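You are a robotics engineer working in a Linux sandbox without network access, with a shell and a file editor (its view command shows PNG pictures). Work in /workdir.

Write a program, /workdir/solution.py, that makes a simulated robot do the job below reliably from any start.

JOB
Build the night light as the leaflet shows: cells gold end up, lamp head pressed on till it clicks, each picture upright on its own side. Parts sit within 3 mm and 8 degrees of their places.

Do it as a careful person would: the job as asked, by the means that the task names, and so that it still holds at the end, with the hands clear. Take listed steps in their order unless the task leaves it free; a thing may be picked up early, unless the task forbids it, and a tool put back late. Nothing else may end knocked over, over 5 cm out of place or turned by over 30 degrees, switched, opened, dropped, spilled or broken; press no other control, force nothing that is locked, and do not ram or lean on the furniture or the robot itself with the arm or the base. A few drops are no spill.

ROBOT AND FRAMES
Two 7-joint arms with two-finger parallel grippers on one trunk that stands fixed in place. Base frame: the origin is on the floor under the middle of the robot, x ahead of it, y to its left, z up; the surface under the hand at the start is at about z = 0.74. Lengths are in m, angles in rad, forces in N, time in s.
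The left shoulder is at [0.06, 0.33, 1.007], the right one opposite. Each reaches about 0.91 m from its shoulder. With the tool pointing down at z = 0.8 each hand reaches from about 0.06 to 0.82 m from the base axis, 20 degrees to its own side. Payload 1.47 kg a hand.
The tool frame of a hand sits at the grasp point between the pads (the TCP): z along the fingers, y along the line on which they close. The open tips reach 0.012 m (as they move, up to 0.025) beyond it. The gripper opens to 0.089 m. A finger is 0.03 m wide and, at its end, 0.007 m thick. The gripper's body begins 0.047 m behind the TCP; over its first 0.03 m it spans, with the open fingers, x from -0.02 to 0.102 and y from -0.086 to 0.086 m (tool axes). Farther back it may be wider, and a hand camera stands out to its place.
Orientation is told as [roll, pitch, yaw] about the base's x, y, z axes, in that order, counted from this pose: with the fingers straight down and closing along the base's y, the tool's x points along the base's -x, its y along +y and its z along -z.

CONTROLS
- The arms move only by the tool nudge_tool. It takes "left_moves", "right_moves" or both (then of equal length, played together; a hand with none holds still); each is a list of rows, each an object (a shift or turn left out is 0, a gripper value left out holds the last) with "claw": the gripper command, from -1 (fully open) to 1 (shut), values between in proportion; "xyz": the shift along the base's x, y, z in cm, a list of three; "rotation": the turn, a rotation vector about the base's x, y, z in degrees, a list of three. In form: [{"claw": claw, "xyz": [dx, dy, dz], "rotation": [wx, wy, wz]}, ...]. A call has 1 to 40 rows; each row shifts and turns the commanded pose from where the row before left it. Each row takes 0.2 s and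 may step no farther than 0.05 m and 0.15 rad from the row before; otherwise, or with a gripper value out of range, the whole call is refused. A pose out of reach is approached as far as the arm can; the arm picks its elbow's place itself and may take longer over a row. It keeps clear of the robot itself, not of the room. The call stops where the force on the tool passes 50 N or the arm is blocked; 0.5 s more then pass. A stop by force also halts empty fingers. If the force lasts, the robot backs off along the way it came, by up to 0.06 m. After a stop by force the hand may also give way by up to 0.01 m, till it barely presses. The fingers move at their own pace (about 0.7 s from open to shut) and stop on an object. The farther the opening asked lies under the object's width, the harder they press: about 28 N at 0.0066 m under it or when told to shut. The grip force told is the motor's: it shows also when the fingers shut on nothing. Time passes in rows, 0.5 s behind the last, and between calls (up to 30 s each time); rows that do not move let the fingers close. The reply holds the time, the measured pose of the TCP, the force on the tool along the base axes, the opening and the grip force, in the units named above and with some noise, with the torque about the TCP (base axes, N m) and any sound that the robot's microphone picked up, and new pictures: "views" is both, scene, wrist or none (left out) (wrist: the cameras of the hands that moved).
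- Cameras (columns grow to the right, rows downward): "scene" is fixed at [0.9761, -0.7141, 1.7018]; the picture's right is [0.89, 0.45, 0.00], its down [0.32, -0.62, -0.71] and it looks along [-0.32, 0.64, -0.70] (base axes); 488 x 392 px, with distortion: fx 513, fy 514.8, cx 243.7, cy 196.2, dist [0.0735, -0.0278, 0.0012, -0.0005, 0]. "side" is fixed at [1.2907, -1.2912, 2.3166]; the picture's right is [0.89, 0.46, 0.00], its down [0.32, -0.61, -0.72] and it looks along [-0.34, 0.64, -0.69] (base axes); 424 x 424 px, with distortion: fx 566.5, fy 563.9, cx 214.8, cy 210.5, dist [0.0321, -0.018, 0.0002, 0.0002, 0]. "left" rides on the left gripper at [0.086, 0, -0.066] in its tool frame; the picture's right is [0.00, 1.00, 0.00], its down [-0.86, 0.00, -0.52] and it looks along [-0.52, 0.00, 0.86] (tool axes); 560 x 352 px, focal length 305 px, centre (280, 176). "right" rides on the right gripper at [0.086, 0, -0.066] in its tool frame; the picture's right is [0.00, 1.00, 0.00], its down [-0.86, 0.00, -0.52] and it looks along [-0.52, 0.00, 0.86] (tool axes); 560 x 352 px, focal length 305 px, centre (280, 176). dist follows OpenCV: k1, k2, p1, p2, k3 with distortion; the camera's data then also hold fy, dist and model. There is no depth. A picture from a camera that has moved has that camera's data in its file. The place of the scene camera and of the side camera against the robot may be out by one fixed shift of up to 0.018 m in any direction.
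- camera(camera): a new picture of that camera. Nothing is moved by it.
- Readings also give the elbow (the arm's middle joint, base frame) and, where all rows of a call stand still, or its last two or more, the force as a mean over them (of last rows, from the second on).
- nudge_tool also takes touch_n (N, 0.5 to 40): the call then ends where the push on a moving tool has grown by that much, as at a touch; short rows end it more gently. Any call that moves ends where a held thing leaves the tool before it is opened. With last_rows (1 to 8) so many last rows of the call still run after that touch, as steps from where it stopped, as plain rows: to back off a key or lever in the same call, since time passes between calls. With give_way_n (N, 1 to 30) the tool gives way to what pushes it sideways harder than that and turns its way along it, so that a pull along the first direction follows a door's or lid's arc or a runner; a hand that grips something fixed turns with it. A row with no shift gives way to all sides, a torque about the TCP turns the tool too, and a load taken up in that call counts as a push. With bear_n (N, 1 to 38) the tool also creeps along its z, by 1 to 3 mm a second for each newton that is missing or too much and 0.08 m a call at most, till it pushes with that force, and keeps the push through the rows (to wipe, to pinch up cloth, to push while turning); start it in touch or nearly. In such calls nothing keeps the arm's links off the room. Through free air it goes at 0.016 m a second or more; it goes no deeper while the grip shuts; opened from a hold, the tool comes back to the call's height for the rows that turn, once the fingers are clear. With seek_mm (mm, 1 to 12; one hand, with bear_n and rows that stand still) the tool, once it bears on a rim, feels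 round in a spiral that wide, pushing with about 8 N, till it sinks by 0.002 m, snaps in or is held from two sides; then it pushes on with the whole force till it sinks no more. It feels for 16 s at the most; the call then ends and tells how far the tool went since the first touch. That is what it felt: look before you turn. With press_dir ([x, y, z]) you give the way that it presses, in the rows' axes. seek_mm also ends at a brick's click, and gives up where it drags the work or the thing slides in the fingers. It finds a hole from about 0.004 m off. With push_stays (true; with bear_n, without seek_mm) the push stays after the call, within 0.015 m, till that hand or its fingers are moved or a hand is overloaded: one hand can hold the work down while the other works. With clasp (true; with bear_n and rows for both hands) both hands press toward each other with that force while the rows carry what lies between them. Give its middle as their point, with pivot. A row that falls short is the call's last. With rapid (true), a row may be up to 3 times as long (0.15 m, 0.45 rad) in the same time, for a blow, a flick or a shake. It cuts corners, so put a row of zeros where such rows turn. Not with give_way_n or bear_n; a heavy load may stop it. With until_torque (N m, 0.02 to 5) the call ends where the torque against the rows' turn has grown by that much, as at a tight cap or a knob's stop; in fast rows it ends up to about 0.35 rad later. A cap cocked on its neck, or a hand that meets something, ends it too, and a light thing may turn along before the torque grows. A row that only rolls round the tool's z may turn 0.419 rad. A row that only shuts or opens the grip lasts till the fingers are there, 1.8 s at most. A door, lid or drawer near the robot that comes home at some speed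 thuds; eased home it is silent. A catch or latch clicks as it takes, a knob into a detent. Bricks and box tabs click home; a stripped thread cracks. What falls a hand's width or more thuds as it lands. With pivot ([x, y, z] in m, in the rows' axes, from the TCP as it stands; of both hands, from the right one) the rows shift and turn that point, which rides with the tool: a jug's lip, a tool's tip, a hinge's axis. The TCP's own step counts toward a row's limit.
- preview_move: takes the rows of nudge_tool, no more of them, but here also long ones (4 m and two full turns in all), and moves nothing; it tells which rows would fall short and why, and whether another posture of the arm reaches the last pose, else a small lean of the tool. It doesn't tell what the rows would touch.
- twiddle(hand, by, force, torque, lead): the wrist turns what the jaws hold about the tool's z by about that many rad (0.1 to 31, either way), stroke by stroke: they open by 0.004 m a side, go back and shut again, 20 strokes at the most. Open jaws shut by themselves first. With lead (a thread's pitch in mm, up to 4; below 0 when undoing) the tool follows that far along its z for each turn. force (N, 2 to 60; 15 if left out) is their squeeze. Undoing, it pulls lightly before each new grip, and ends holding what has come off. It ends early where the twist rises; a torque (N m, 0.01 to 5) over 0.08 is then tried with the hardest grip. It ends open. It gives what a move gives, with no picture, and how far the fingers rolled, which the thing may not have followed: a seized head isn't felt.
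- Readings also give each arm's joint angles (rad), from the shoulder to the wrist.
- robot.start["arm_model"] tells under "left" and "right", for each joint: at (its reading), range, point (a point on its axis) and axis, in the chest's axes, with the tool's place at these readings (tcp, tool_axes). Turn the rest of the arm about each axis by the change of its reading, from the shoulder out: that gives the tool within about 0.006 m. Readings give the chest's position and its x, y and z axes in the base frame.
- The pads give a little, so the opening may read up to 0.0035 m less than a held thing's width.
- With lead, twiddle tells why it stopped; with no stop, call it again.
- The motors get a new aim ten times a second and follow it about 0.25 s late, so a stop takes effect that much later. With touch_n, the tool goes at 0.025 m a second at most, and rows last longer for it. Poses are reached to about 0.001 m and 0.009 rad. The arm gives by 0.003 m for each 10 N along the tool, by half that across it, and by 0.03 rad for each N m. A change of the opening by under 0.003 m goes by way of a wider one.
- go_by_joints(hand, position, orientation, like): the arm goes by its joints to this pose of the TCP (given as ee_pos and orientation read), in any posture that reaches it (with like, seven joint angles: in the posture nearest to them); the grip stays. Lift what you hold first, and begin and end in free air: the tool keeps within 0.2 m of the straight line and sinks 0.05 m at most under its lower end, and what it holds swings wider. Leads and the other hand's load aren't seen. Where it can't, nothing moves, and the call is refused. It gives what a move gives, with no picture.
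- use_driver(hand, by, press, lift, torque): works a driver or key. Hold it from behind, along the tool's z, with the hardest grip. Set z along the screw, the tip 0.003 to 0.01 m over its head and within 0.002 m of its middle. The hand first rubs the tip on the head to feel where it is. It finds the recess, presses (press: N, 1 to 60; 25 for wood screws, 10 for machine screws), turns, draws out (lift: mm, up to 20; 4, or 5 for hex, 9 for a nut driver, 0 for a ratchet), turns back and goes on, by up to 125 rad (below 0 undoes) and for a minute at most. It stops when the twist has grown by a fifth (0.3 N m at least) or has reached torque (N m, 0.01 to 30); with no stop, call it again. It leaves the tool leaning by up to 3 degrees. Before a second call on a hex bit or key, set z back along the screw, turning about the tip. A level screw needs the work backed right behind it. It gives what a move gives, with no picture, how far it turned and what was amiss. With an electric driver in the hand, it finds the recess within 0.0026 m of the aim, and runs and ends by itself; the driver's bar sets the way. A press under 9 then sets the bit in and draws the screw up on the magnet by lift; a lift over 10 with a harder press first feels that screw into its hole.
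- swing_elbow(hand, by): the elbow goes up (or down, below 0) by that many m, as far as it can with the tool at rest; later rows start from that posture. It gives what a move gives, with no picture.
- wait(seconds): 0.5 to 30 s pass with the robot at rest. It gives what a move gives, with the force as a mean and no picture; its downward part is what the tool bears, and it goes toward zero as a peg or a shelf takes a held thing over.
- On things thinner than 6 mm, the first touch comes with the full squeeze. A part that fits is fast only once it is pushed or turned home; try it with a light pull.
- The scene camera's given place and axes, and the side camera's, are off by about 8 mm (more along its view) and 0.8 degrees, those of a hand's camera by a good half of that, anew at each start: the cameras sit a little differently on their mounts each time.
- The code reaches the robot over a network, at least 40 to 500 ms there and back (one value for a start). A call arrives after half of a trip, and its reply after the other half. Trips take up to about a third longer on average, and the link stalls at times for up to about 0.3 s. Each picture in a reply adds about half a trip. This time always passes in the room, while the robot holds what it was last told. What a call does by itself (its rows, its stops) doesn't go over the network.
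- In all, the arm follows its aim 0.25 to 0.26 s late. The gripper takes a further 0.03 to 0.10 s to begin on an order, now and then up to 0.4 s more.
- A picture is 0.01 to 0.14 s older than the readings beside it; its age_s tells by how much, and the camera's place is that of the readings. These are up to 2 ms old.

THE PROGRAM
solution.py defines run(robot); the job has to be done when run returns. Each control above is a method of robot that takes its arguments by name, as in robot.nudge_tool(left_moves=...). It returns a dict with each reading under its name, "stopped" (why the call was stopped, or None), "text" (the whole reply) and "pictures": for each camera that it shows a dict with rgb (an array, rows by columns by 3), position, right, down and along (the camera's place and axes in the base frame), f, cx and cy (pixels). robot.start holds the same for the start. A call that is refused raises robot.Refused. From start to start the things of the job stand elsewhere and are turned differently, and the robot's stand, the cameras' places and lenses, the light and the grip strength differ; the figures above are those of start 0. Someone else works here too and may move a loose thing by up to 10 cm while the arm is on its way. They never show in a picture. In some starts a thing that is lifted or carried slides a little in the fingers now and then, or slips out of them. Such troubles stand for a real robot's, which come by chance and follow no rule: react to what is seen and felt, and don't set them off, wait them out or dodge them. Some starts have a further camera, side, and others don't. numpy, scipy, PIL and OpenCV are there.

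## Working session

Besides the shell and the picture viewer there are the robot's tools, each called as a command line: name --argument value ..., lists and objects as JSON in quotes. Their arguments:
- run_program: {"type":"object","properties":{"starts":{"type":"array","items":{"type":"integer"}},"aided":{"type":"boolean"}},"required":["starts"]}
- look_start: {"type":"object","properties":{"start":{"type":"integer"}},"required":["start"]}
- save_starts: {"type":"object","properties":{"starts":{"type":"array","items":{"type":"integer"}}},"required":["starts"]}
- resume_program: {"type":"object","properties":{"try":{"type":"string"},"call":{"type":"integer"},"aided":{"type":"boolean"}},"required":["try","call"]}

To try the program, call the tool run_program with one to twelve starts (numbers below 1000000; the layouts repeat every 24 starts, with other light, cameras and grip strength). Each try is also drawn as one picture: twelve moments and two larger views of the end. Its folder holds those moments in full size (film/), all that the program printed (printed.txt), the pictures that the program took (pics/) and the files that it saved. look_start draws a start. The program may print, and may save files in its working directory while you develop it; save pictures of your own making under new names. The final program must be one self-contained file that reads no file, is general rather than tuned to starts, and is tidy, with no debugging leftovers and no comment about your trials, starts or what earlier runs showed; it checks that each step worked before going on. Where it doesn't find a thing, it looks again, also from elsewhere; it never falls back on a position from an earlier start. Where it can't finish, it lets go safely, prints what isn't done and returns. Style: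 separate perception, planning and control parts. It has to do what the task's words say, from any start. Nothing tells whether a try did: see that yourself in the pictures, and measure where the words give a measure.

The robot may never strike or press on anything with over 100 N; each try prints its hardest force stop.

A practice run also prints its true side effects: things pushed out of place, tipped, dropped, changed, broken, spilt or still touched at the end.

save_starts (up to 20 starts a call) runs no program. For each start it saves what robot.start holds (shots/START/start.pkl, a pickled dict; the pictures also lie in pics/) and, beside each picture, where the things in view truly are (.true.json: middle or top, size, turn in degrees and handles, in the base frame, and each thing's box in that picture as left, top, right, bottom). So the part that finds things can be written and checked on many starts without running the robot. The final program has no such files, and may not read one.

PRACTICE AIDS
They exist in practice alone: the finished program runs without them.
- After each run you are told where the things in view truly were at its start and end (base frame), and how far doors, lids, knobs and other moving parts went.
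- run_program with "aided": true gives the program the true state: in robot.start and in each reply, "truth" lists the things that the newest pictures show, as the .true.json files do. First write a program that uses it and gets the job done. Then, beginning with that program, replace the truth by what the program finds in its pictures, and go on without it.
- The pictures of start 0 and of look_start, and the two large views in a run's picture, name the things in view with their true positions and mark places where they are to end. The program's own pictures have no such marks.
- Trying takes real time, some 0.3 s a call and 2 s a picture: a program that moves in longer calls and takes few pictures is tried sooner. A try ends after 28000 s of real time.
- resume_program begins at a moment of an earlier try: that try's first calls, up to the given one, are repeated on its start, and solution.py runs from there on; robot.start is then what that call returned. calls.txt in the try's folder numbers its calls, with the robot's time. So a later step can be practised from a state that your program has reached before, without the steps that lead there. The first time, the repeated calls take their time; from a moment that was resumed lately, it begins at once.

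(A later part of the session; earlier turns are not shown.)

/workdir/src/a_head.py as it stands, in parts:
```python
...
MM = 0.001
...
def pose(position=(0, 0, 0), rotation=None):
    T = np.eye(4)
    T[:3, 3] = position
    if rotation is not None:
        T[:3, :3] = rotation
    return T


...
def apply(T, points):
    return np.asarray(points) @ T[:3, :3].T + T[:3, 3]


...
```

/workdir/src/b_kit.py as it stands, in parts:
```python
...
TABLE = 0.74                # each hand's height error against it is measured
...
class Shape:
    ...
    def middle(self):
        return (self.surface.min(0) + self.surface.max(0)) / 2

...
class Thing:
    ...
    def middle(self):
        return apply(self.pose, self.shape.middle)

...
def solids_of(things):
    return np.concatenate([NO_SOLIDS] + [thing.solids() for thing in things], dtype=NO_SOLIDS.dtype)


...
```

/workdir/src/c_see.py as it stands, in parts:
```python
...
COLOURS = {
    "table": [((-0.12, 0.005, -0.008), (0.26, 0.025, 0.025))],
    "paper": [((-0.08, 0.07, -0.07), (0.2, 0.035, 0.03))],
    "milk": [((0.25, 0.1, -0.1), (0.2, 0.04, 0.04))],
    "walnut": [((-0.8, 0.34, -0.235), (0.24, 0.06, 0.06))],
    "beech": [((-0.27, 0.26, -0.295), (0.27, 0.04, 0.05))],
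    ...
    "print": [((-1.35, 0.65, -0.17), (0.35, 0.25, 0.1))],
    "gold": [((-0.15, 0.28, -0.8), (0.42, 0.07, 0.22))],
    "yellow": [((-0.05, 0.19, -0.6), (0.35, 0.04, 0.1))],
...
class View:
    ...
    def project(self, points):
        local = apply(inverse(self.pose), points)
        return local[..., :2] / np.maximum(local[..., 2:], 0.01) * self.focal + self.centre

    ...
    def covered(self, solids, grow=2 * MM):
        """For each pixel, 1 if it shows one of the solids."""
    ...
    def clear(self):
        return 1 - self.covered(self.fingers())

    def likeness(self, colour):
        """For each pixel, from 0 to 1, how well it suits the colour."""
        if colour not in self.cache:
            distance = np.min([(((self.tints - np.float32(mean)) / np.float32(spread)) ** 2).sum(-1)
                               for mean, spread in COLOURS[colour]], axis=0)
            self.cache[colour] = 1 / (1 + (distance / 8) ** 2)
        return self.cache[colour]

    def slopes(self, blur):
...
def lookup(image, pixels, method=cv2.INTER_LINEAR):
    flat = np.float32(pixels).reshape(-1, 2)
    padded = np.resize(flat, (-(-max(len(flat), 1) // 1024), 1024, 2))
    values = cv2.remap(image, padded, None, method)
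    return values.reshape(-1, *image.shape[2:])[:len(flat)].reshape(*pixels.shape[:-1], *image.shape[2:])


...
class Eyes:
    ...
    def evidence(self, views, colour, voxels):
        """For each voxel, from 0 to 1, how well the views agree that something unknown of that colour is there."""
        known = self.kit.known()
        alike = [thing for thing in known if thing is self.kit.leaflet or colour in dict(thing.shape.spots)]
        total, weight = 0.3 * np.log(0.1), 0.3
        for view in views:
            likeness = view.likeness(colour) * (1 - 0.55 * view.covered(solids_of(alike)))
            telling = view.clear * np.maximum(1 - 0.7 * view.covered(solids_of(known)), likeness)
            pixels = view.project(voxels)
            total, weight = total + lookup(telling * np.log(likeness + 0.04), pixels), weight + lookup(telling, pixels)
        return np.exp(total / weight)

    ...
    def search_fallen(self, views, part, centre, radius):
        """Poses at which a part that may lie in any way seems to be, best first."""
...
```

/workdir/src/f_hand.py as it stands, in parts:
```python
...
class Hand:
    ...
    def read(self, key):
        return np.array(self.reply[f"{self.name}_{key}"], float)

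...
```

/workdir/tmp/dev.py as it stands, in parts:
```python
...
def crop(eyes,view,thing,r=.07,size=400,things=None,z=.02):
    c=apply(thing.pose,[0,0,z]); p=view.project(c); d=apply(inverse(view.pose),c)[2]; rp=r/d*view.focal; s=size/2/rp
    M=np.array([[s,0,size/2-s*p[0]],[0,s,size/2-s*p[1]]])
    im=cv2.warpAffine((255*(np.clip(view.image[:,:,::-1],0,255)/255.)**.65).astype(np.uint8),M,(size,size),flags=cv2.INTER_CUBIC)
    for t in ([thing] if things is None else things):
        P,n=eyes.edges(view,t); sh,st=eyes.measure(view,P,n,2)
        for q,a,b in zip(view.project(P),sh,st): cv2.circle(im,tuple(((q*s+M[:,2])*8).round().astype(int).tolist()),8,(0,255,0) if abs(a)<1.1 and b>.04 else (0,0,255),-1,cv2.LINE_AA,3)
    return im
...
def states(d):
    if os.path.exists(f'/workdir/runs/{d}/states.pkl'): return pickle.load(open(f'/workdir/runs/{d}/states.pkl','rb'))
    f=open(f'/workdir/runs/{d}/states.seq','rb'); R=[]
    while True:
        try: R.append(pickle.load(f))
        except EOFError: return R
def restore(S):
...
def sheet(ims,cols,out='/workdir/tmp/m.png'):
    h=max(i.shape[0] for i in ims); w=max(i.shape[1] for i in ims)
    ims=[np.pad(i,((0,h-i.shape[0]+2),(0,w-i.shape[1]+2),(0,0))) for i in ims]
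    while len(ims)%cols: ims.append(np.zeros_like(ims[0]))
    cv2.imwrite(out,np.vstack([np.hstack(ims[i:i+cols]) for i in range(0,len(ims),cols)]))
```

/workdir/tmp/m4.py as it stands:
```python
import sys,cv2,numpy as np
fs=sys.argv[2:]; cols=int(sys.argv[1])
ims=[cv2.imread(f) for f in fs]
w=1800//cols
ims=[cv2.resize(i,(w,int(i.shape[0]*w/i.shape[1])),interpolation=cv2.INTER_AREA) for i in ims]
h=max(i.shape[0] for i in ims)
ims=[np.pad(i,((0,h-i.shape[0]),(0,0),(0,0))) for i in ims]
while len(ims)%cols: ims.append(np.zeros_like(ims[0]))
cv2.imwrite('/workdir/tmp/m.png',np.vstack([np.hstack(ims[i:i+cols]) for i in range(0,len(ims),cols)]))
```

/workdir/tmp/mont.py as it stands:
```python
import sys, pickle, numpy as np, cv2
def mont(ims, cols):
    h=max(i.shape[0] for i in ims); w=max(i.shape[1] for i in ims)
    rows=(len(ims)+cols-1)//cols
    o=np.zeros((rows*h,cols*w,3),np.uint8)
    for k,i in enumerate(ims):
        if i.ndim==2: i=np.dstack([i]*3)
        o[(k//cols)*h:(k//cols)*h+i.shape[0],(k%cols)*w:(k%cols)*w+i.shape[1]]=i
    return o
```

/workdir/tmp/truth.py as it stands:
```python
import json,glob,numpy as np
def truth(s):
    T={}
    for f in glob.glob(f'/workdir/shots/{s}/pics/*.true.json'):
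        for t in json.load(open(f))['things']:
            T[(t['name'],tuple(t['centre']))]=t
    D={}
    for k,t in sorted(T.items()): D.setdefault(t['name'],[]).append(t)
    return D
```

run_program --starts '[116,117,118,119]'

```text
start 116: the program ran to its end; ended at 1810 s after 530 calls; force stops 0; side effects: none; picture: runs/014_start116/film.png
truly, at the start (base frame, m): night light base middle [0.643, -0.019, 0.759], turned -69.0 degrees; battery cell middle [0.503, 0.11, 0.77], turned -33.0 degrees; battery cell middle [0.553, 0.078, 0.77], turned -33.0 degrees; grooved post middle [0.532, 0.156, 0.812], turned -33.0 degrees; grooved post middle [0.583, 0.124, 0.812], turned -33.0 degrees; grooved post middle [0.562, 0.203, 0.812], turned -123.0 degrees; grooved post middle [0.613, 0.17, 0.812], turned 57.0 degrees; cat panel middle [0.799, -0.122, 0.8], turned -60.0 degrees; moon panel middle [0.73, -0.163, 0.8], turned -60.0 degrees; cloud panel middle [0.834, -0.102, 0.8], turned -60.0 degrees; star panel middle [0.765, -0.143, 0.8], turned -60.0 degrees; top frame middle [0.429, 0.008, 0.745], turned -127.0 degrees; lantern roof middle [0.665, -0.294, 0.764], turned 38.0 degrees; lamp head middle [0.569, -0.153, 0.771], turned -59.0 degrees; post holder middle [0.558, 0.139, 0.749], turned -33.0 degrees
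truly, at the end (base frame, m): night light base middle [0.643, -0.019, 0.759], turned -68.0 degrees; battery cell middle [0.626, 0.011, 0.784], turned -171.0 degrees; battery cell middle [0.649, -0.024, 0.784], turned -39.0 degrees; grooved post middle [0.532, 0.156, 0.812], turned -33.0 degrees; grooved post middle [0.583, 0.124, 0.812], turned -33.0 degrees; grooved post middle [0.562, 0.203, 0.812], turned -123.0 degrees; grooved post middle [0.613, 0.17, 0.812], turned 57.0 degrees; cat panel middle [0.799, -0.122, 0.8], turned -60.0 degrees; moon panel middle [0.73, -0.163, 0.8], turned -60.0 degrees; cloud panel middle [0.834, -0.102, 0.8], turned -60.0 degrees; star panel middle [0.765, -0.143, 0.8], turned -60.0 degrees; top frame middle [0.429, 0.008, 0.745], turned -127.0 degrees; lantern roof middle [0.665, -0.294, 0.764], turned 38.0 degrees; lamp head middle [0.569, -0.153, 0.771], turned -59.0 degrees
Stopped: the cell was not found
Not fitted: cell, lamp, post, post, post, post, star panel, cloud panel, moon panel, cat panel, top frame, roof
DROP cell; the cell slipped out of the fingers; the cell was not found

start 117: the program ran to its end; ended at 781 s after 370 calls; force stops 0; side effects: none; picture: runs/014_start117/film.png
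truly, at the start (base frame, m): night light base middle [0.599, -0.09, 0.759], turned -50.0 degrees; battery cell middle [0.488, 0.116, 0.77], turned -47.0 degrees; battery cell middle [0.529, 0.072, 0.77], turned -47.0 degrees; grooved post middle [0.529, 0.154, 0.812], turned -47.0 degrees; grooved post middle [0.569, 0.11, 0.812], turned -47.0 degrees; grooved post middle [0.569, 0.191, 0.812], turned -137.0 degrees; grooved post middle [0.61, 0.147, 0.812], turned 43.0 degrees; cat panel middle [0.79, -0.107, 0.8], turned -51.0 degrees; moon panel middle [0.728, -0.157, 0.8], turned -51.0 degrees; cloud panel middle [0.821, -0.082, 0.8], turned -51.0 degrees; star panel middle [0.759, -0.132, 0.8], turned -51.0 degrees; top frame middle [0.407, -0.002, 0.745], turned -50.0 degrees; lantern roof middle [0.729, -0.309, 0.764], turned 136.0 degrees; lamp head middle [0.628, -0.23, 0.771], turned 109.0 degrees; post holder middle [0.549, 0.13, 0.749], turned -47.0 degrees; panel holder middle [0.774, -0.121, 0.755], turned -51.0 degrees
truly, at the end (base frame, m): night light base middle [0.598, -0.091, 0.759], turned -50.0 degrees; battery cell middle [0.594, -0.081, 0.784], turned -170.0 degrees; battery cell middle [0.606, -0.095, 0.784], turned -11.0 degrees; grooved post middle [0.667, -0.094, 0.813], turned 130.0 degrees; grooved post middle [0.534, -0.083, 0.813], turned -49.0 degrees; grooved post middle [0.606, -0.022, 0.813], turned -140.0 degrees; grooved post middle [0.594, -0.154, 0.813], turned 41.0 degrees; cat panel middle [0.564, -0.118, 0.814], turned -50.0 degrees; moon panel middle [0.631, -0.124, 0.814], turned 40.0 degrees; cloud panel middle [0.635, -0.058, 0.814], turned -50.0 degrees; star panel middle [0.57, -0.052, 0.814], turned -140.0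 degrees; top frame middle [0.599, -0.09, 0.875], turned -49.0 degrees; lantern roof middle [0.599, -0.089, 0.896], turned 131.0 degrees; lamp head middle [0.6, -0.088, 0.802], turned 134.0 degrees
The night light is built.
DROP cell; the cell slipped out of the fingers; miss; miss; DROP post; the post slipped out of the fingers

start 118: the program ran to its end; ended at 786 s after 380 calls; force stops 0; side effects: none; picture: runs/014_start118/film.png
truly, at the start (base frame, m): night light base middle [0.572, 0.022, 0.759], turned -76.0 degrees; battery cell middle [0.435, 0.205, 0.77], turned -46.0 degrees; battery cell middle [0.476, 0.161, 0.77], turned -46.0 degrees; grooved post middle [0.474, 0.243, 0.812], turned -46.0 degrees; grooved post middle [0.516, 0.2, 0.812], turned -46.0 degrees; grooved post middle [0.514, 0.281, 0.812], turned -136.0 degrees; grooved post middle [0.556, 0.238, 0.812], turned 44.0 degrees; cat panel middle [0.764, -0.094, 0.8], turned -68.0 degrees; moon panel middle [0.69, -0.124, 0.8], turned -68.0 degrees; cloud panel middle [0.801, -0.078, 0.8], turned -68.0 degrees; star panel middle [0.727, -0.109, 0.8], turned -68.0 degrees; top frame middle [0.347, 0.094, 0.745], turned 27.0 degrees; lantern roof middle [0.618, -0.239, 0.764], turned 71.0 degrees; lamp head middle [0.418, -0.057, 0.771], turned -73.0 degrees; post holder middle [0.495, 0.22, 0.749], turned -46.0 degrees; panel holder middle [0.745, -0.102, 0.755], turned -68.0 degrees
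truly, at the end (base frame, m): night light base middle [0.572, 0.022, 0.759], turned -76.0 degrees; battery cell middle [0.573, 0.032, 0.784], turned 44.0 degrees; battery cell middle [0.577, 0.015, 0.784], turned -173.0 degrees; grooved post middle [0.517, 0.057, 0.813], turned -76.0 degrees; grooved post middle [0.54, -0.034, 0.813], turned 14.0 degrees; grooved post middle [0.608, 0.081, 0.813], turned -166.0 degrees; grooved post middle [0.631, -0.011, 0.813], turned 103.0 degrees; cat panel middle [0.529, 0.011, 0.814], turned -76.0 degrees; moon panel middle [0.586, -0.022, 0.814], turned 14.0 degrees; cloud panel middle [0.62, 0.036, 0.814], turned -76.0 degrees; star panel middle [0.562, 0.069, 0.814], turned 14.0 degrees; top frame middle [0.576, 0.023, 0.875], turned 14.0 degrees; lantern roof middle [0.574, 0.023, 0.896], turned 104.0 degrees; lamp head middle [0.575, 0.023, 0.802], turned -74.0 degrees; post holder middle [0.495, 0.22, 0.749], turned -46.0 degrees
solution.py:2088: UserWarning: Gimbal lock detected. Setting third angle to zero since it is not possible to uniquely determine all angles.
  save_job(job, 'step'); log('STEP call', job.robot.n); return _advance(job)
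The night light is built.
DROP cell; the cell slipped out of the fingers; DROP post; the post slipped out of the fingers; miss

start 119: the program ran to its end; ended at 869 s after 399 calls; force stops 0; side effects: none; picture: runs/014_start119/film.png
truly, at the start (base frame, m): night light base middle [0.637, -0.015, 0.759], turned -94.0 degrees; battery cell middle [0.675, 0.235, 0.77], turned -102.0 degrees; battery cell middle [0.663, 0.177, 0.77], turned -102.0 degrees; grooved post middle [0.729, 0.224, 0.812], turned -102.0 degrees; grooved post middle [0.716, 0.165, 0.812], turned -102.0 degrees; grooved post middle [0.783, 0.213, 0.812], turned 168.0 degrees; grooved post middle [0.77, 0.154, 0.812], turned -12.0 degrees; cat panel middle [0.725, -0.177, 0.8], turned -101.0 degrees; moon panel middle [0.647, -0.162, 0.8], turned -101.0 degrees; cloud panel middle [0.765, -0.185, 0.8], turned -101.0 degrees; star panel middle [0.686, -0.169, 0.8], turned -101.0 degrees; top frame middle [0.542, 0.177, 0.745], turned -92.0 degrees; lantern roof middle [0.521, -0.195, 0.764], turned 128.0 degrees; lamp head middle [0.501, -0.055, 0.771], turned -117.0 degrees; post holder middle [0.722, 0.194, 0.749], turned -102.0 degrees; panel holder middle [0.705, -0.174, 0.755], turned -101.0 degrees
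truly, at the end (base frame, m): night light base middle [0.637, -0.015, 0.759], turned -94.0 degrees; battery cell middle [0.641, -0.006, 0.784], turned 146.0 degrees; battery cell middle [0.639, -0.023, 0.784], turned 10.0 degrees; grooved post middle [0.596, 0.036, 0.813], turned -94.0 degrees; grooved post middle [0.69, 0.03, 0.813], turned 178.0 degrees; grooved post middle [0.684, -0.064, 0.813], turned 86.0 degrees; grooved post middle [0.59, -0.058, 0.813], turned -3.0 degrees; cat panel middle [0.594, -0.01, 0.814], turned -93.0 degrees; moon panel middle [0.637, -0.061, 0.814], turned 176.0 degrees; cloud panel middle [0.687, -0.017, 0.814], turned -94.0 degrees; star panel middle [0.644, 0.032, 0.814], turned 176.0 degrees; top frame middle [0.639, -0.015, 0.875], turned -94.0 degrees; lantern roof middle [0.641, -0.014, 0.896], turned 177.0 degrees; lamp head middle [0.64, -0.014, 0.802], turned -110.0 degrees
The night light is built.
DROP cell; the cell slipped out of the fingers; DROP post; the post slipped out of the fingers; miss
```

```bash
cd /workdir && cat tmp/o1.txt; grep -v "^      #" runs/014_start116/log.txt | sed -n '/DROP/,$p' | cut -c1-170 | head -70; ls runs/014_start116 | head -50 | tr '\n' ' '
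```

```text
conf [0.79, 0.81, 0.69, 0.86, 0.93, 0.78, 0.9]
011_start0 worst 0.92 base(0.0 1.1) frame(1.0 1.2) tray(0.3 0.9) rack(0.6 0.8) [array([0.85, 0.78, 0.85, 0.65])] [2, 0, 3, 1]
conf [0.84, 0.85, 0.82, 0.9, 0.95, 0.9, 0.88]
011_start2 worst 0.94 base(-0.5 1.2) frame(-0.6 1.8) tray(-1.3 0.3) rack(-1.2 -0.2) [array([0.79, 0.96, 0.93, 0.92])] [2, 0, 3, 1]
conf [0.83, 0.86, 0.76, 0.92, 0.88, 0.86, 0.91]
011_start20 worst 0.95 base(0.5 2.6) frame(1.6 1.9) tray(0.5 1.3) rack(0.5 0.9) [array([0.84, 0.56, 0.87, 0.57])] [2, 0, 3, 1]
conf [0.81, 0.88, 0.67, 0.91, 0.87, 0.93, 0.81]
011_start7 worst 0.93 base(-0.2 0.2) frame(-0.0 0.1) tray(-0.7 -1.5) rack(-0.6 -1.3) [array([0.81, 0.91, 0.88, 0.8 ])] [2, 0, 3, 1]
conf [0.81, 0.87, 0.79, 0.84, 0.84, 0.76, 0.91]
012_start100 worst 0.84 base(-0.6 0.3) frame(-0.5 0.6) tray(-0.4 -1.0) rack(-0.8 -0.6) [array([0.67, 0.97, 0.89, 0.94])] [2, 0, 3, 1]
conf [0.82, 0.85, 0.89, 0.89, 0.97, 0.92, 0.88]
012_start101 worst 0.86 base(1.1 1.7) frame(-0.1 1.7) tray(0.2 1.0) rack(0.0 0.2) [array([0.78, 0.81, 0.89, 0.79])] [2, 0, 3, 1]
conf [0.8, 0.73, 0.79, 0.83, 0.92, 0.84, 0.85]
012_start102 worst 0.81 base(0.3 -0.1) frame(0.4 -0.4) tray(0.1 -1.2) rack(-0.4 -1.5) [array([0.83, 0.75, 0.91, 0.71])] [2, 0, 3, 1]
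conf [0.79, 0.84, 0.83, 0.84, 0.98, 0.87, 0.83]
012_start103 worst 0.71 base(1.3 1.9) frame(1.4 2.0) tray(0.7 0.3) rack(0.8 0.4) [array([0.78, 0.92, 0.8 , 0.77])] [2, 0, 3, 1]
DROP cell 0.7942 [0.6262 0.0111 0.8387]
SETBACK the cell slipped out of the fingers
STEP call 67
   shown 8 lost
   shown 9 lost
   shown 10 lost
   shown 11 lost
follow base [0.4428 0.4019 0.    ] -0.00889 0.9603 1005
follow post holder [0.5284 0.1033 0.    ] -0.01276 0.9347 1607
follow panel holder [0.3847 0.1343 0.    ] -0.1282 0.9372 256
other cell 0.9261 215
other lamp 0.9553 182
other post 0.8991 402
other post 0.9089 491
other post 0.9814 107
other post 0.9587 265
other star panel 0.9091 33
other moon panel 1 36
other top frame 0.9019 662
guess [0.5852 0.0628 0.7505] [-0.3611  0.7865  0.501 ] 0.7143
guess [0.5806 0.0594 0.7544] [-0.0286  0.9672  0.2524] 0.707
guess [0.5798 0.0521 0.7504] [-0.8491  0.1321  0.5115] 0.7046
guess [0.579  0.0497 0.7593] [-0.9671  0.2538  0.0178] 0.6999
guess [0.5878 0.0618 0.7587] [-0.5482  0.8338  0.0651] 0.6974
guess [0.5901 0.0693 0.7536] [-0.6396  0.3991  0.657 ] 0.6924
guess [0.617  0.1155 0.755 ] [0.102  0.9713 0.2149] 0.6918
guess [0.574  0.0443 0.7537] [-0.5487  0.6148  0.5664] 0.6861
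fallen [0.6018 0.0569 0.7486] [-0.4446  0.7382  0.5073] 0 0
made out (0.42 0)
fallen [0.5812 0.0518 0.7501] [0.019  0.9686 0.248 ] 0.441 0.4197
fallen [0.5692 0.0486 0.7403] [-0.8864 -0.0102  0.4628] 0 0
made out (0 0)
fallen [0.5769 0.042  0.7528] [-0.8218  0.5574 -0.1176] 0.5456 0
fallen [0.5912 0.0669 0.7473] [-0.6542  0.7563  0.0055] 0 0
fallen [0.581  0.0625 0.7541] [-0.7427  0.4081  0.5309] 0 0
made out (0.52 0)
fallen [0.6187 0.1204 0.7507] [0.2614 0.9509 0.1656] 0.5569 0.5222
fallen [0.5756 0.06   0.7466] [-0.6467  0.6302  0.4298] 0 0
made out (0 0)
examined cell 0 [0.6151 0.1247 0.7415] [0.1139 0.9857 0.1238]
   shown 12 examined
   shown 13 examined
   shown 14 examined
   shown 15 lost
   shown 16 lost
   shown 17 lost
   shown 18 lost
guess [0.5864 0.0614 0.7533] [-0.3994  0.8689  0.2925] 0.7582
guess [0.5784 0.0495 0.7524] [-0.7987  0.2285  0.5567] 0.7515
guess [0.5737 0.0442 0.7522] [-0.4965  0.6584  0.5656] 0.7377
guess [0.5792 0.0529 0.7594] [-0.9838  0.1368  0.1163] 0.7366
guess [0.5783 0.0552 0.7567] [0.0207 0.9873 0.1574] 0.7236
guess [0.494  0.081  0.7521] [0.6794 0.4892 0.5468] 0.7223
guess [0.5074 0.0718 0.755 ] [0.2388 0.9589 0.1534] 0.722
guess [0.4941 0.0804 0.7579] [0.6449 0.759  0.0902] 0.7216
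fallen [0.6    0.0579 0.7455] [-0.4378  0.8376  0.3267] 0 0
fallen [0.5723 0.0459 0.7399] [-0.8695  0.2681  0.4149] 0 0
fallen [0.5796 0.0587 0.7544] [-0.6332  0.6681  0.3908] 0.4056 0.4056
made out (0.46 0)
fallen [0.5768 0.0472 0.7522] [-0.9436  0.2914  0.1571] 0.4563 0.4559
fallen [0.5796 0.0528 0.7526] [0.0892 0.979  0.1835] 0.3771 0.3771
fallen [0.4838 0.093  0.7417] [0.676  0.5786 0.4563] 0 0
fallen [0.4965 0.0792 0.7514] [0.1825 0.9824 0.0389] 0 0
made out (0.5 0.27)
fallen [0.4821 0.0857 0.7533] [ 0.6304  0.7749 -0.0461] 0.5065 0.4984
   shown 19 lost
   shown 20 lost
   shown 21 lost
   shown 22 lost
guess [0.5861 0.0617 0.7522] [-0.4329  0.8291  0.3537] 0.7758
calls.txt film film.png jobs.seq log.txt o001_pick.jpg o002_held.jpg o003_held.jpg o004_held.jpg o005_after.jpg o006_pick.jpg o007_held.jpg o008_lost.jpg o009_lost.jpg o010_lost.jpg o011_lost.jpg o012_examined.jpg o013_examined.jpg o014_examined.jpg o015_lost.jpg o016_lost.jpg o017_lost.jpg o018_lost.jpg o019_lost.jpg o020_lost.jpg o021_lost.jpg o022_lost.jpg o023_lost.jpg o024_lost.jpg o025_lost.jpg o026_lost.jpg o027_lost.jpg o028_lost.jpg o029_lost.jpg o030_lost.jpg o031_lost.jpg o032_lost.jpg o033_lost.jpg o034_lost.jpg o035_lost.jpg o036_lost.jpg o037_lost.jpg o038_lost.jpg o039_lost.jpg o040_lost.jpg o041_lost.jpg o042_lost.jpg o043_lost.jpg o044_lost.jpg o045_lost.jpg 
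```

```bash
cd /workdir && python3 tmp/m4.py 2 runs/014_start116/o008_lost.jpg runs/014_start116/o009_lost.jpg runs/014_start116/o010_lost.jpg runs/014_start116/o011_lost.jpg; cat tmp/t20.py
```

```text
exec(open('/workdir/tmp/dev.py').read())
def log(*a): print('   ',*a) if a[0]!='grooves' else None
ims=[]
for d,c in (('013_start105',(.53,.08,0)),('013_start109',(.4,.52,0))):
    SS=[S for S in states(d) if S['name']=='lost']; kit,eyes,view,_=restore(SS[0]); views=[View(S['pic'],view.camera,S['gap']) for S in SS]
    part=[t for t in kit.things if t.pose is None][0]
    print([(t.name,)+tuple(np.round(eyes.support(views,t),2).tolist()) for t in kit.parts if t is not part])
    t0=time.time(); conf=eyes.search_fallen(views,part,np.array(c),.24); print(d,conf,part.middle,part.pose[:3,2],time.time()-t0)
    ims+=[crop(eyes,v,part,.08,400,z=part.shape.middle[2]) for v in views]
sheet(ims,4)
```

View /workdir/tmp/m.png

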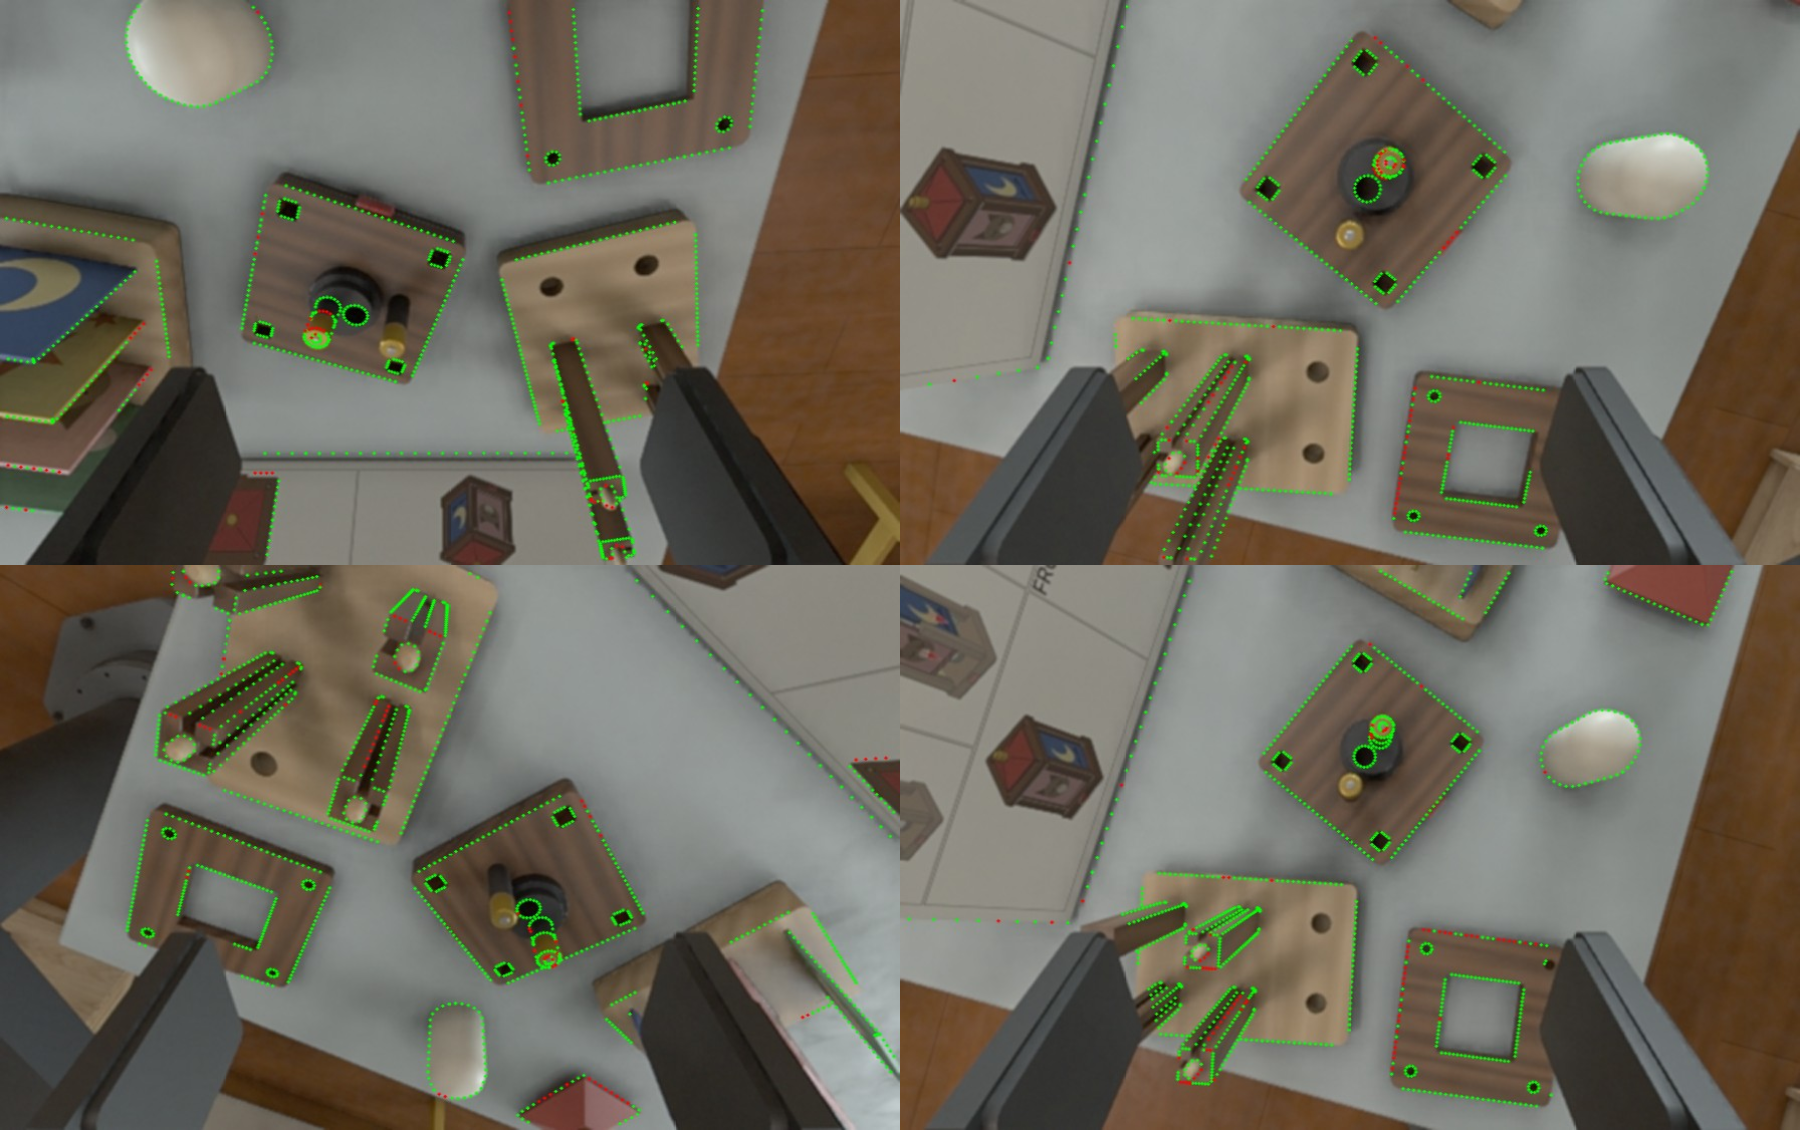

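```bash
cd /workdir && cat > tmp/fall.py <<'EOF'
exec(open('/workdir/tmp/dev.py').read())
def cases(d):
    """groups of 'lost' views: (kit, eyes, part, views, centre)"""
    SS=states(d); out=[]; i=0
    drops=[l for l in open(f'/workdir/runs/{d}/log.txt') if l.startswith('DROP')]
    while i<len(SS):
        if SS[i]['name']=='lost':
            j=i
            while j<len(SS) and SS[j]['name']=='lost': j+=1
            key=[k for k,t in enumerate(SS[i]['things']) if t[1] is None]
            if not out or out[-1][0]!=key or SS[i-1]['name'] not in('examined','lost'):
                # pose found later
                later=[S['things'][key[0]][1] for S in SS[j:] if S['name']=='pick' and S['things'][key[0]][1] is not None]
                out.append((key,SS[i:j],later[0] if later else None))
            i=j
        else: i+=1
    res=[]
    for key,G,later in out:
        kit,eyes,view,_=restore(G[0]); views=[restore(S)[2] for S in G]
        v=views[-1]; eye=v.pose; c=eye[:3,3]+eye[:3,2]*(TABLE-eye[2,3])/eye[2,2]
        res.append((kit,eyes,kit.things[key[0]],views,c,later))
    return res
EOF
cat > tmp/t22.py <<'EOF'
exec(open('/workdir/tmp/fall.py').read())
def log(*a): pass
kit,eyes,part,views,c,later=cases('014_start116')[0]
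ims=[]
for v in views[:3]:
    ims+=[np.uint8(v.image[:,:,::-1])]+[np.uint8(np.dstack([v.likeness(k)]*3)*255) for k in ('gold','black')]
sheet(ims,3)
T=pose((.626,.011,.76))
for v in views:
    for z in (10,25,40): print(z,lookup(v.tints,v.project(apply(T,[[0,0,z*MM]]))),end=' ')
    print('tray',lookup(v.tints,v.project(np.array([[.582,.062,.75]]))))
EOF
python3 tmp/t22.py
```

```text
10 [[-2.391  0.194 -0.101]] 25 [[-1.311  0.33  -0.488]] 40 [[-0.745  0.358 -1.505]] tray [[-0.735  0.097 -0.109]]
10 [[-0.023  0.168 -0.257]] 25 [[ 0.071  0.097 -0.076]] 40 [[-0.071  0.086 -0.045]] tray [[-0.897  0.131 -0.187]]
10 [[-1.793  0.153 -0.104]] 25 [[-0.976  0.323 -0.635]] 40 [[-0.541  0.357 -1.156]] tray [[-0.708  0.134 -0.135]]
10 [[-0.232  0.306 -0.868]] 25 [[-0.208  0.276 -0.713]] 40 [[-0.19   0.198 -0.349]] tray [[-0.837  0.084 -0.099]]
```

View /workdir/tmp/m.png

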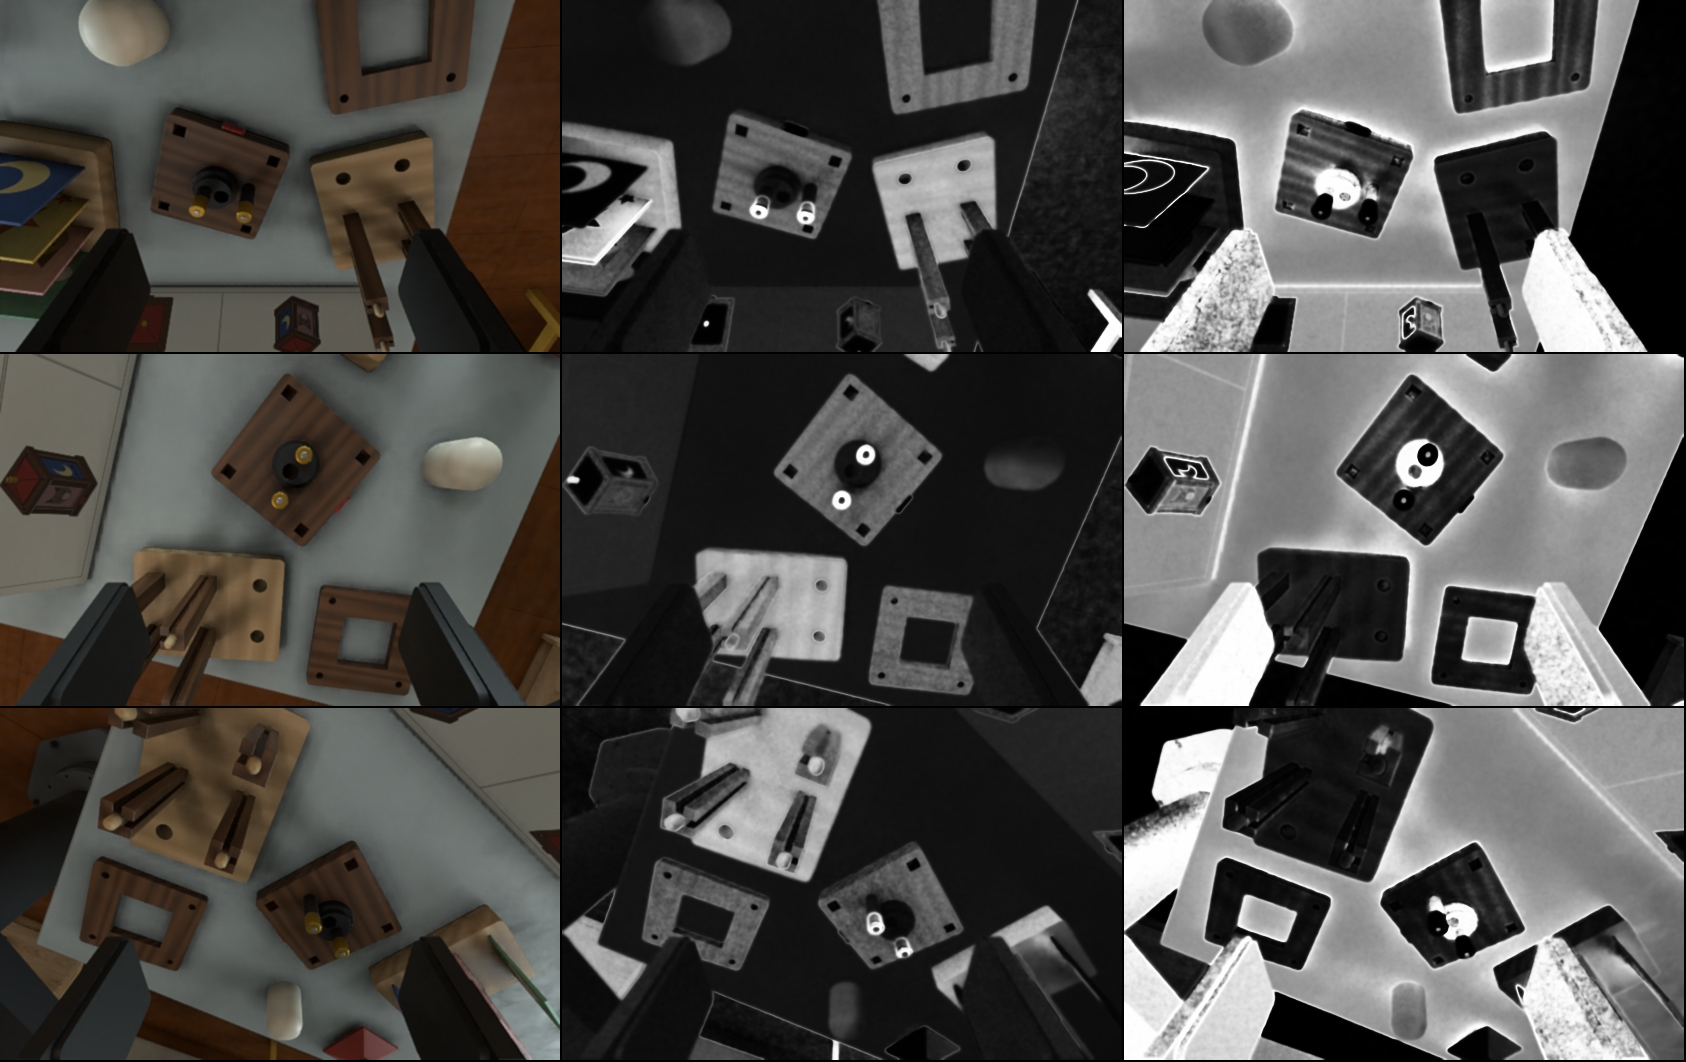

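```bash
cd /workdir && python3 - <<'EOF'
p='/workdir/src/c_see.py'; s=open(p).read()
s=s.replace('''    "gold": [((-0.15, 0.28, -0.8), (0.42, 0.07, 0.22))],''','''    "gold": [((-0.15, 0.28, -0.8), (0.42, 0.07, 0.22)), ((-0.6, 0.35, -1.25), (0.4, 0.07, 0.25))],''')
s=s.replace('''    def likeness(self, colour):
        """For each pixel, from 0 to 1, how well it suits the colour."""
        if colour not in self.cache:
            distance = np.min([(((self.tints - np.float32(mean)) / np.float32(spread)) ** 2).sum(-1)
                               for mean, spread in COLOURS[colour]], axis=0)
            self.cache[colour] = 1 / (1 + (distance / 8) ** 2)
        return self.cache[colour]
''','''    def distances(self, colour):
        return np.array([(((self.tints - np.float32(mean)) / np.float32(spread)) ** 2).sum(-1)
                         for mean, spread in COLOURS[colour]])

    def likeness(self, colour):
        """For each pixel, from 0 to 1, how well it suits the colour."""
        if colour not in self.cache:
            self.cache[colour] = 1 / (1 + (self.distances(colour).min(0) / 8) ** 2)
        return self.cache[colour]

    def density(self, colour):
        volumes = np.float32([np.prod(spread) for _, spread in COLOURS[colour]])
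        return ((1 + self.distances(colour) / 8) ** -5.5 / volumes[:, None, None] ** 0.5).max(0)

    def chance(self, colour):
        """For each pixel, the chance that it has this colour and not another one."""
        own = self.density(colour)
        return own / (own + sum(map(self.density, RIVALS.get(colour, set(COLOURS) - {colour, "picture"}))) + 1e-3)
''')
open(p,'w').write(s)
EOF
cat > tmp/t22.py <<'EOF'
exec(open('/workdir/tmp/fall.py').read())
def log(*a): pass
RIVALS={}
ims=[]
for d in sys.argv[1:]:
  kit,eyes,part,views,c,later=cases(d)[0]
  for v in views[:3:2]:
    ims+=[np.uint8(255*(v.image[:,:,::-1].clip(0,255)/255)**.65)]+[np.uint8(np.dstack([v.chance(k)]*3)*255) for k in ('gold','black','walnut')]
sheet([cv2.resize(i,None,fx=.85,fy=.85) for i in ims],4)
EOF
python3 tmp/t22.py 014_start116 014_start117
```

```text
(no output)
```

View /workdir/tmp/m.png

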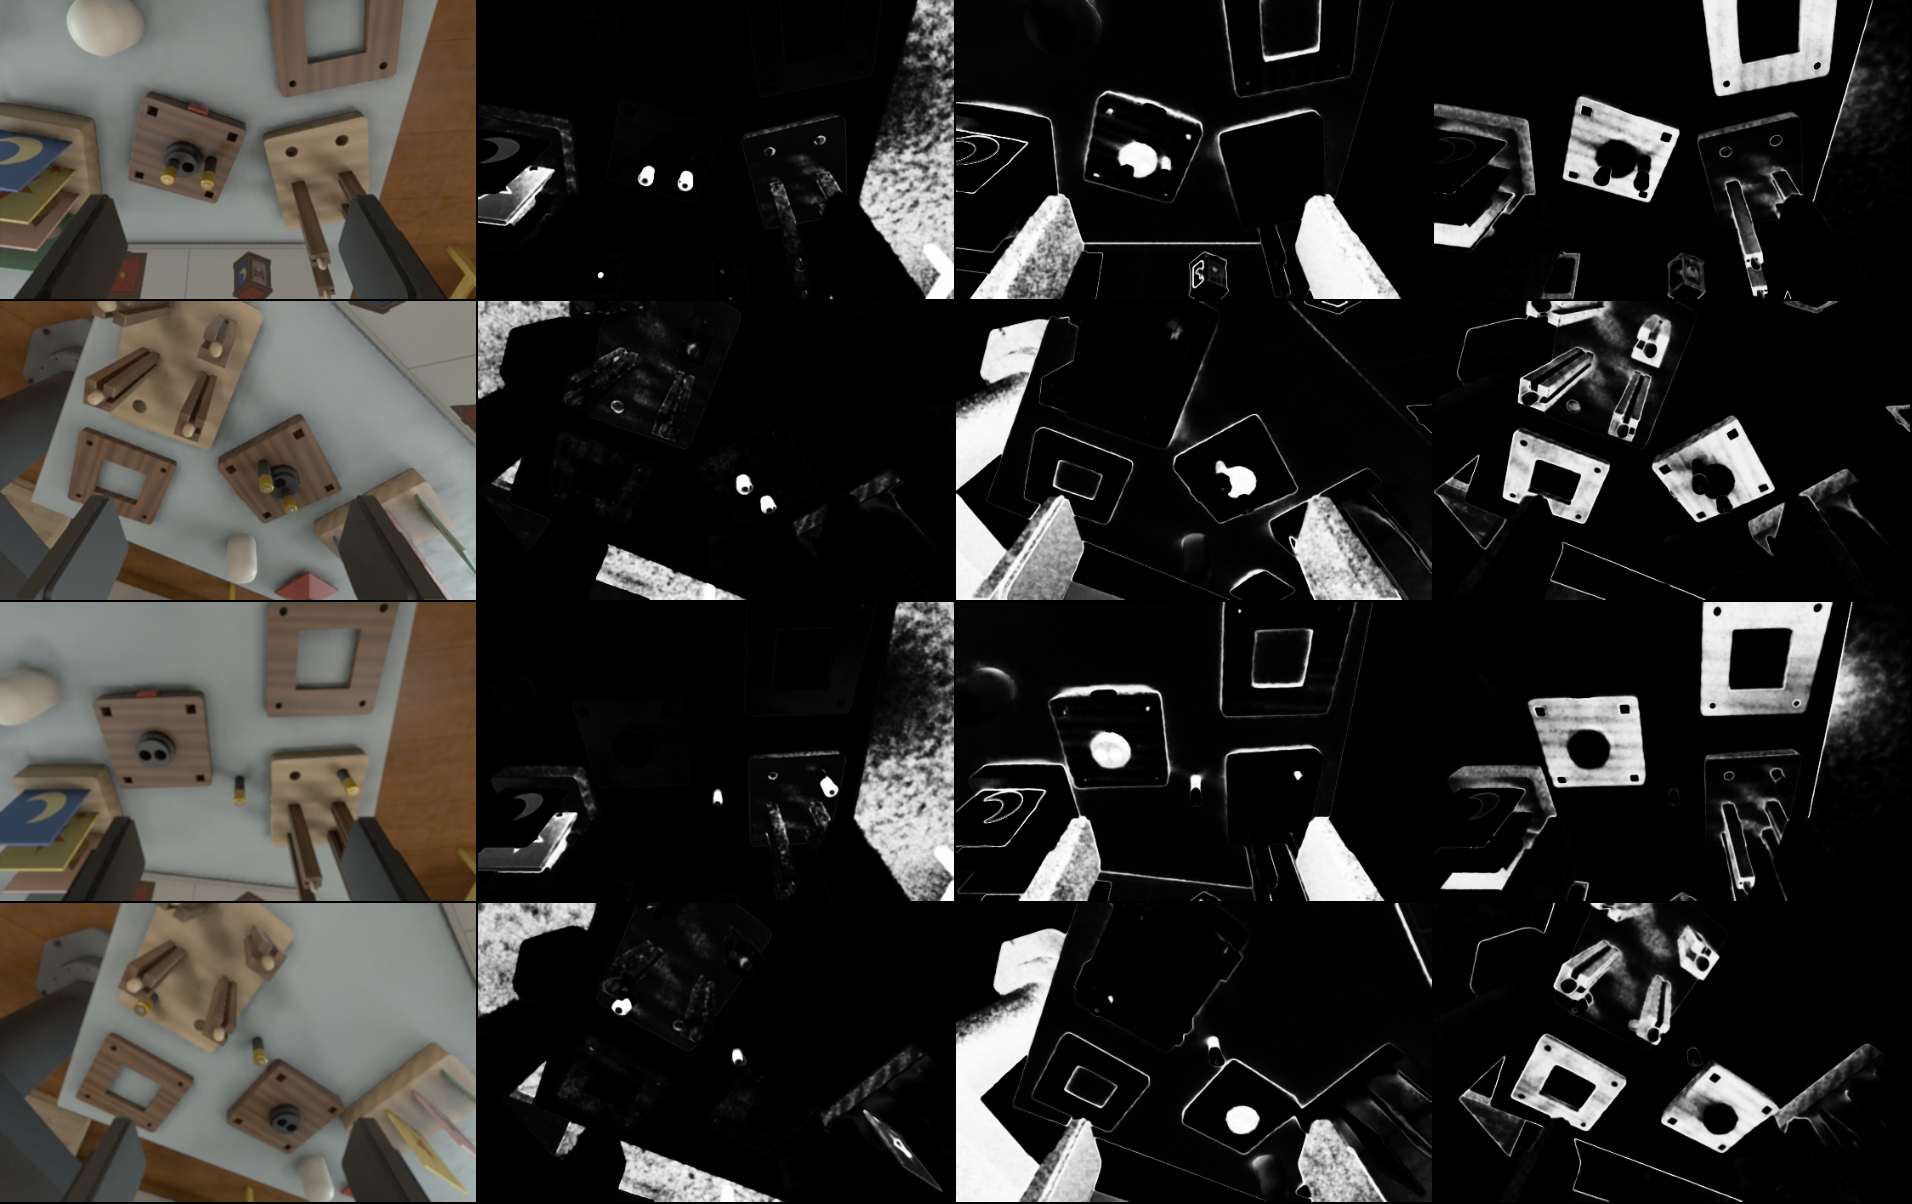

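```bash
cd /workdir && python3 - <<'EOF'
p='/workdir/src/c_see.py'; s=open(p).read()
s=s.replace('''        own = self.density(colour)
        return own / (own + sum(map(self.density, RIVALS.get(colour, set(COLOURS) - {colour, "picture"}))) + 1e-3)
''','''        return self.density(colour) / (sum(self.density(other) for other in COLOURS if other != "picture") + 0.04)
''')
s=s.replace('''            likeness = view.likeness(colour) * (1 - 0.55 * view.covered(solids_of(alike)))
''','''            likeness = 0.75 * view.chance(colour) + 0.25 * view.likeness(colour)
            likeness *= 1 - 0.55 * view.covered(solids_of(alike))
''')
open(p,'w').write(s)
EOF
cat > tmp/t23.py <<'EOF'
exec(open('/workdir/tmp/fall.py').read())
S=[]
def log(*a): S.append(a)
ims=[]
for d in sys.argv[1:]:
  for kit,eyes,part,views,c,later in cases(d):
    S.clear(); t0=time.time(); R=eyes.search_fallen(views[:4],part,c,.24)
    print(d,part.name,'%.0fs'%(time.time()-t0),'later',None if later is None else (apply(later,part.shape.middle),later[:3,2]))
    for a in S:
        if a[0]=='fallen' or a[0]=='guess' and os.environ.get('G'): print('   ',*[np.round(x,3) if not isinstance(x,str) else x for x in a])
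    if R: part.pose=R[0]; ims+=[crop(eyes,v,part,.09,300,z=part.shape.middle[2]) for v in (views*4)[:4]]
sheet(ims,4)
EOF
G=1 python3 tmp/t23.py 014_start116; python3 tmp/t23.py 014_start117 014_start118 014_start119
```

```text
014_start116 cell 7s later None
    guess [0.502 0.152 0.915] [-0.815 -0.569  0.107] 0.616
    guess [0.5   0.152 0.907] [-0.666 -0.44   0.602] 0.615
    guess [0.5   0.15  0.913] [-0.473  0.619 -0.627] 0.612
    guess [0.64  0.003 0.788] [-0.544  0.682  0.489] 0.61
    guess [0.505 0.151 0.919] [-0.942 -0.255 -0.22 ] 0.609
    guess [0.503 0.148 0.92 ] [-0.781  0.132 -0.61 ] 0.606
    guess [ 0.635 -0.006  0.794] [-0.254  0.953  0.163] 0.59
    guess [0.498 0.156 0.901] [-0.388  0.895 -0.219] 0.574
    fallen [0.516 0.15  0.916] [-0.895 -0.447 -0.009] 0.271 0.271
    fallen [0.492 0.138 0.907] [-0.742 -0.334  0.581] 0.47 0.454
    fallen [0.502 0.15  0.914] [-0.411  0.641 -0.648] 0.361 0.361
    fallen [ 0.637 -0.002  0.791] [-0.402  0.511  0.76 ] 0.603 0.658
    fallen [0.51  0.146 0.927] [-0.907 -0.407 -0.11 ] 0.528 0.623
    fallen [0.506 0.149 0.918] [-0.74   0.153 -0.655] 0.416 0.416
    fallen [ 0.63  -0.007  0.801] [-0.113  0.992 -0.064] 0.572 0.582
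    fallen [0.503 0.162 0.904] [-0.392  0.913 -0.113] 0.375 0.375
014_start117 cell 4s later (array([0.587, 0.027, 0.764]), array([0., 0., 1.]))
    fallen [0.588 0.027 0.765] [ 0.018 -0.004  1.   ] 0.792 0.798
014_start117 post 12s later (array([ 0.562, -0.012,  0.806]), array([0., 0., 1.]))
    fallen [ 0.841 -0.103  0.791] [-0.984 -0.097 -0.152] 0.361 0.361
    fallen [ 0.562 -0.013  0.806] [0.001 0.    1.   ] 0.719 0.796
014_start118 cell 5s later (array([0.55 , 0.132, 0.747]), array([ 0.422,  0.906, -0.   ]))
    fallen [0.55  0.132 0.748] [ 0.42   0.907 -0.015] 0.941 0.938
014_start118 post 24s later (array([0.518, 0.12 , 0.806]), array([-0., -0.,  1.]))
    fallen [0.519 0.12  0.806] [-0.001 -0.001  1.   ] 0.53 0.717
    fallen [0.378 0.049 0.97 ] [ 0.093  0.094 -0.991] 0.236 0.236
    fallen [0.519 0.12  0.806] [-0.001 -0.001  1.   ] 0.439 0.718
    fallen [ 0.692 -0.047  0.824] [-0.807  0.069  0.587] 0.542 0.596
    fallen [0.578 0.083 0.964] [ 0.161 -0.05  -0.986] 0.279 0.279
    fallen [0.503 0.135 0.809] [ 0.313 -0.287  0.906] 0.41 0.41
    fallen [0.562 0.093 0.883] [-0.805  0.484 -0.343] 0.346 0.346
    fallen [0.521 0.149 0.889] [-0.075 -0.582 -0.81 ] 0.323 0.323
014_start119 cell 5s later (array([0.602, 0.106, 0.747]), array([ 0.581,  0.814, -0.   ]))
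    fallen [0.602 0.106 0.747] [0.578 0.816 0.009] 0.939 0.937
014_start119 post 20s later (array([0.705, 0.078, 0.806]), array([ 0., -0.,  1.]))
    fallen [0.705 0.079 0.806] [0.    0.001 1.   ] 0.519 0.753
    fallen [ 0.726 -0.198  0.843] [-0.014  0.999 -0.051] 0.395 0.395
    fallen [ 0.744 -0.191  0.822] [-0.046  0.999  0.003] 0.363 0.363
    fallen [0.703 0.083 0.801] [0.021 0.033 0.999] 0.0 0.0
    fallen [ 0.722 -0.131  0.857] [ 0.079 -0.069 -0.994] 0.436 0.491
    fallen [ 0.713 -0.21   0.84 ] [ 0.071  0.997 -0.005] 0.503 0.494
    fallen [ 0.724 -0.16   0.861] [ 0.067  0.85  -0.523] 0.389 0.389
    fallen [ 0.768 -0.219  0.782] [-0.071  0.996  0.046] 0.376 0.376
```

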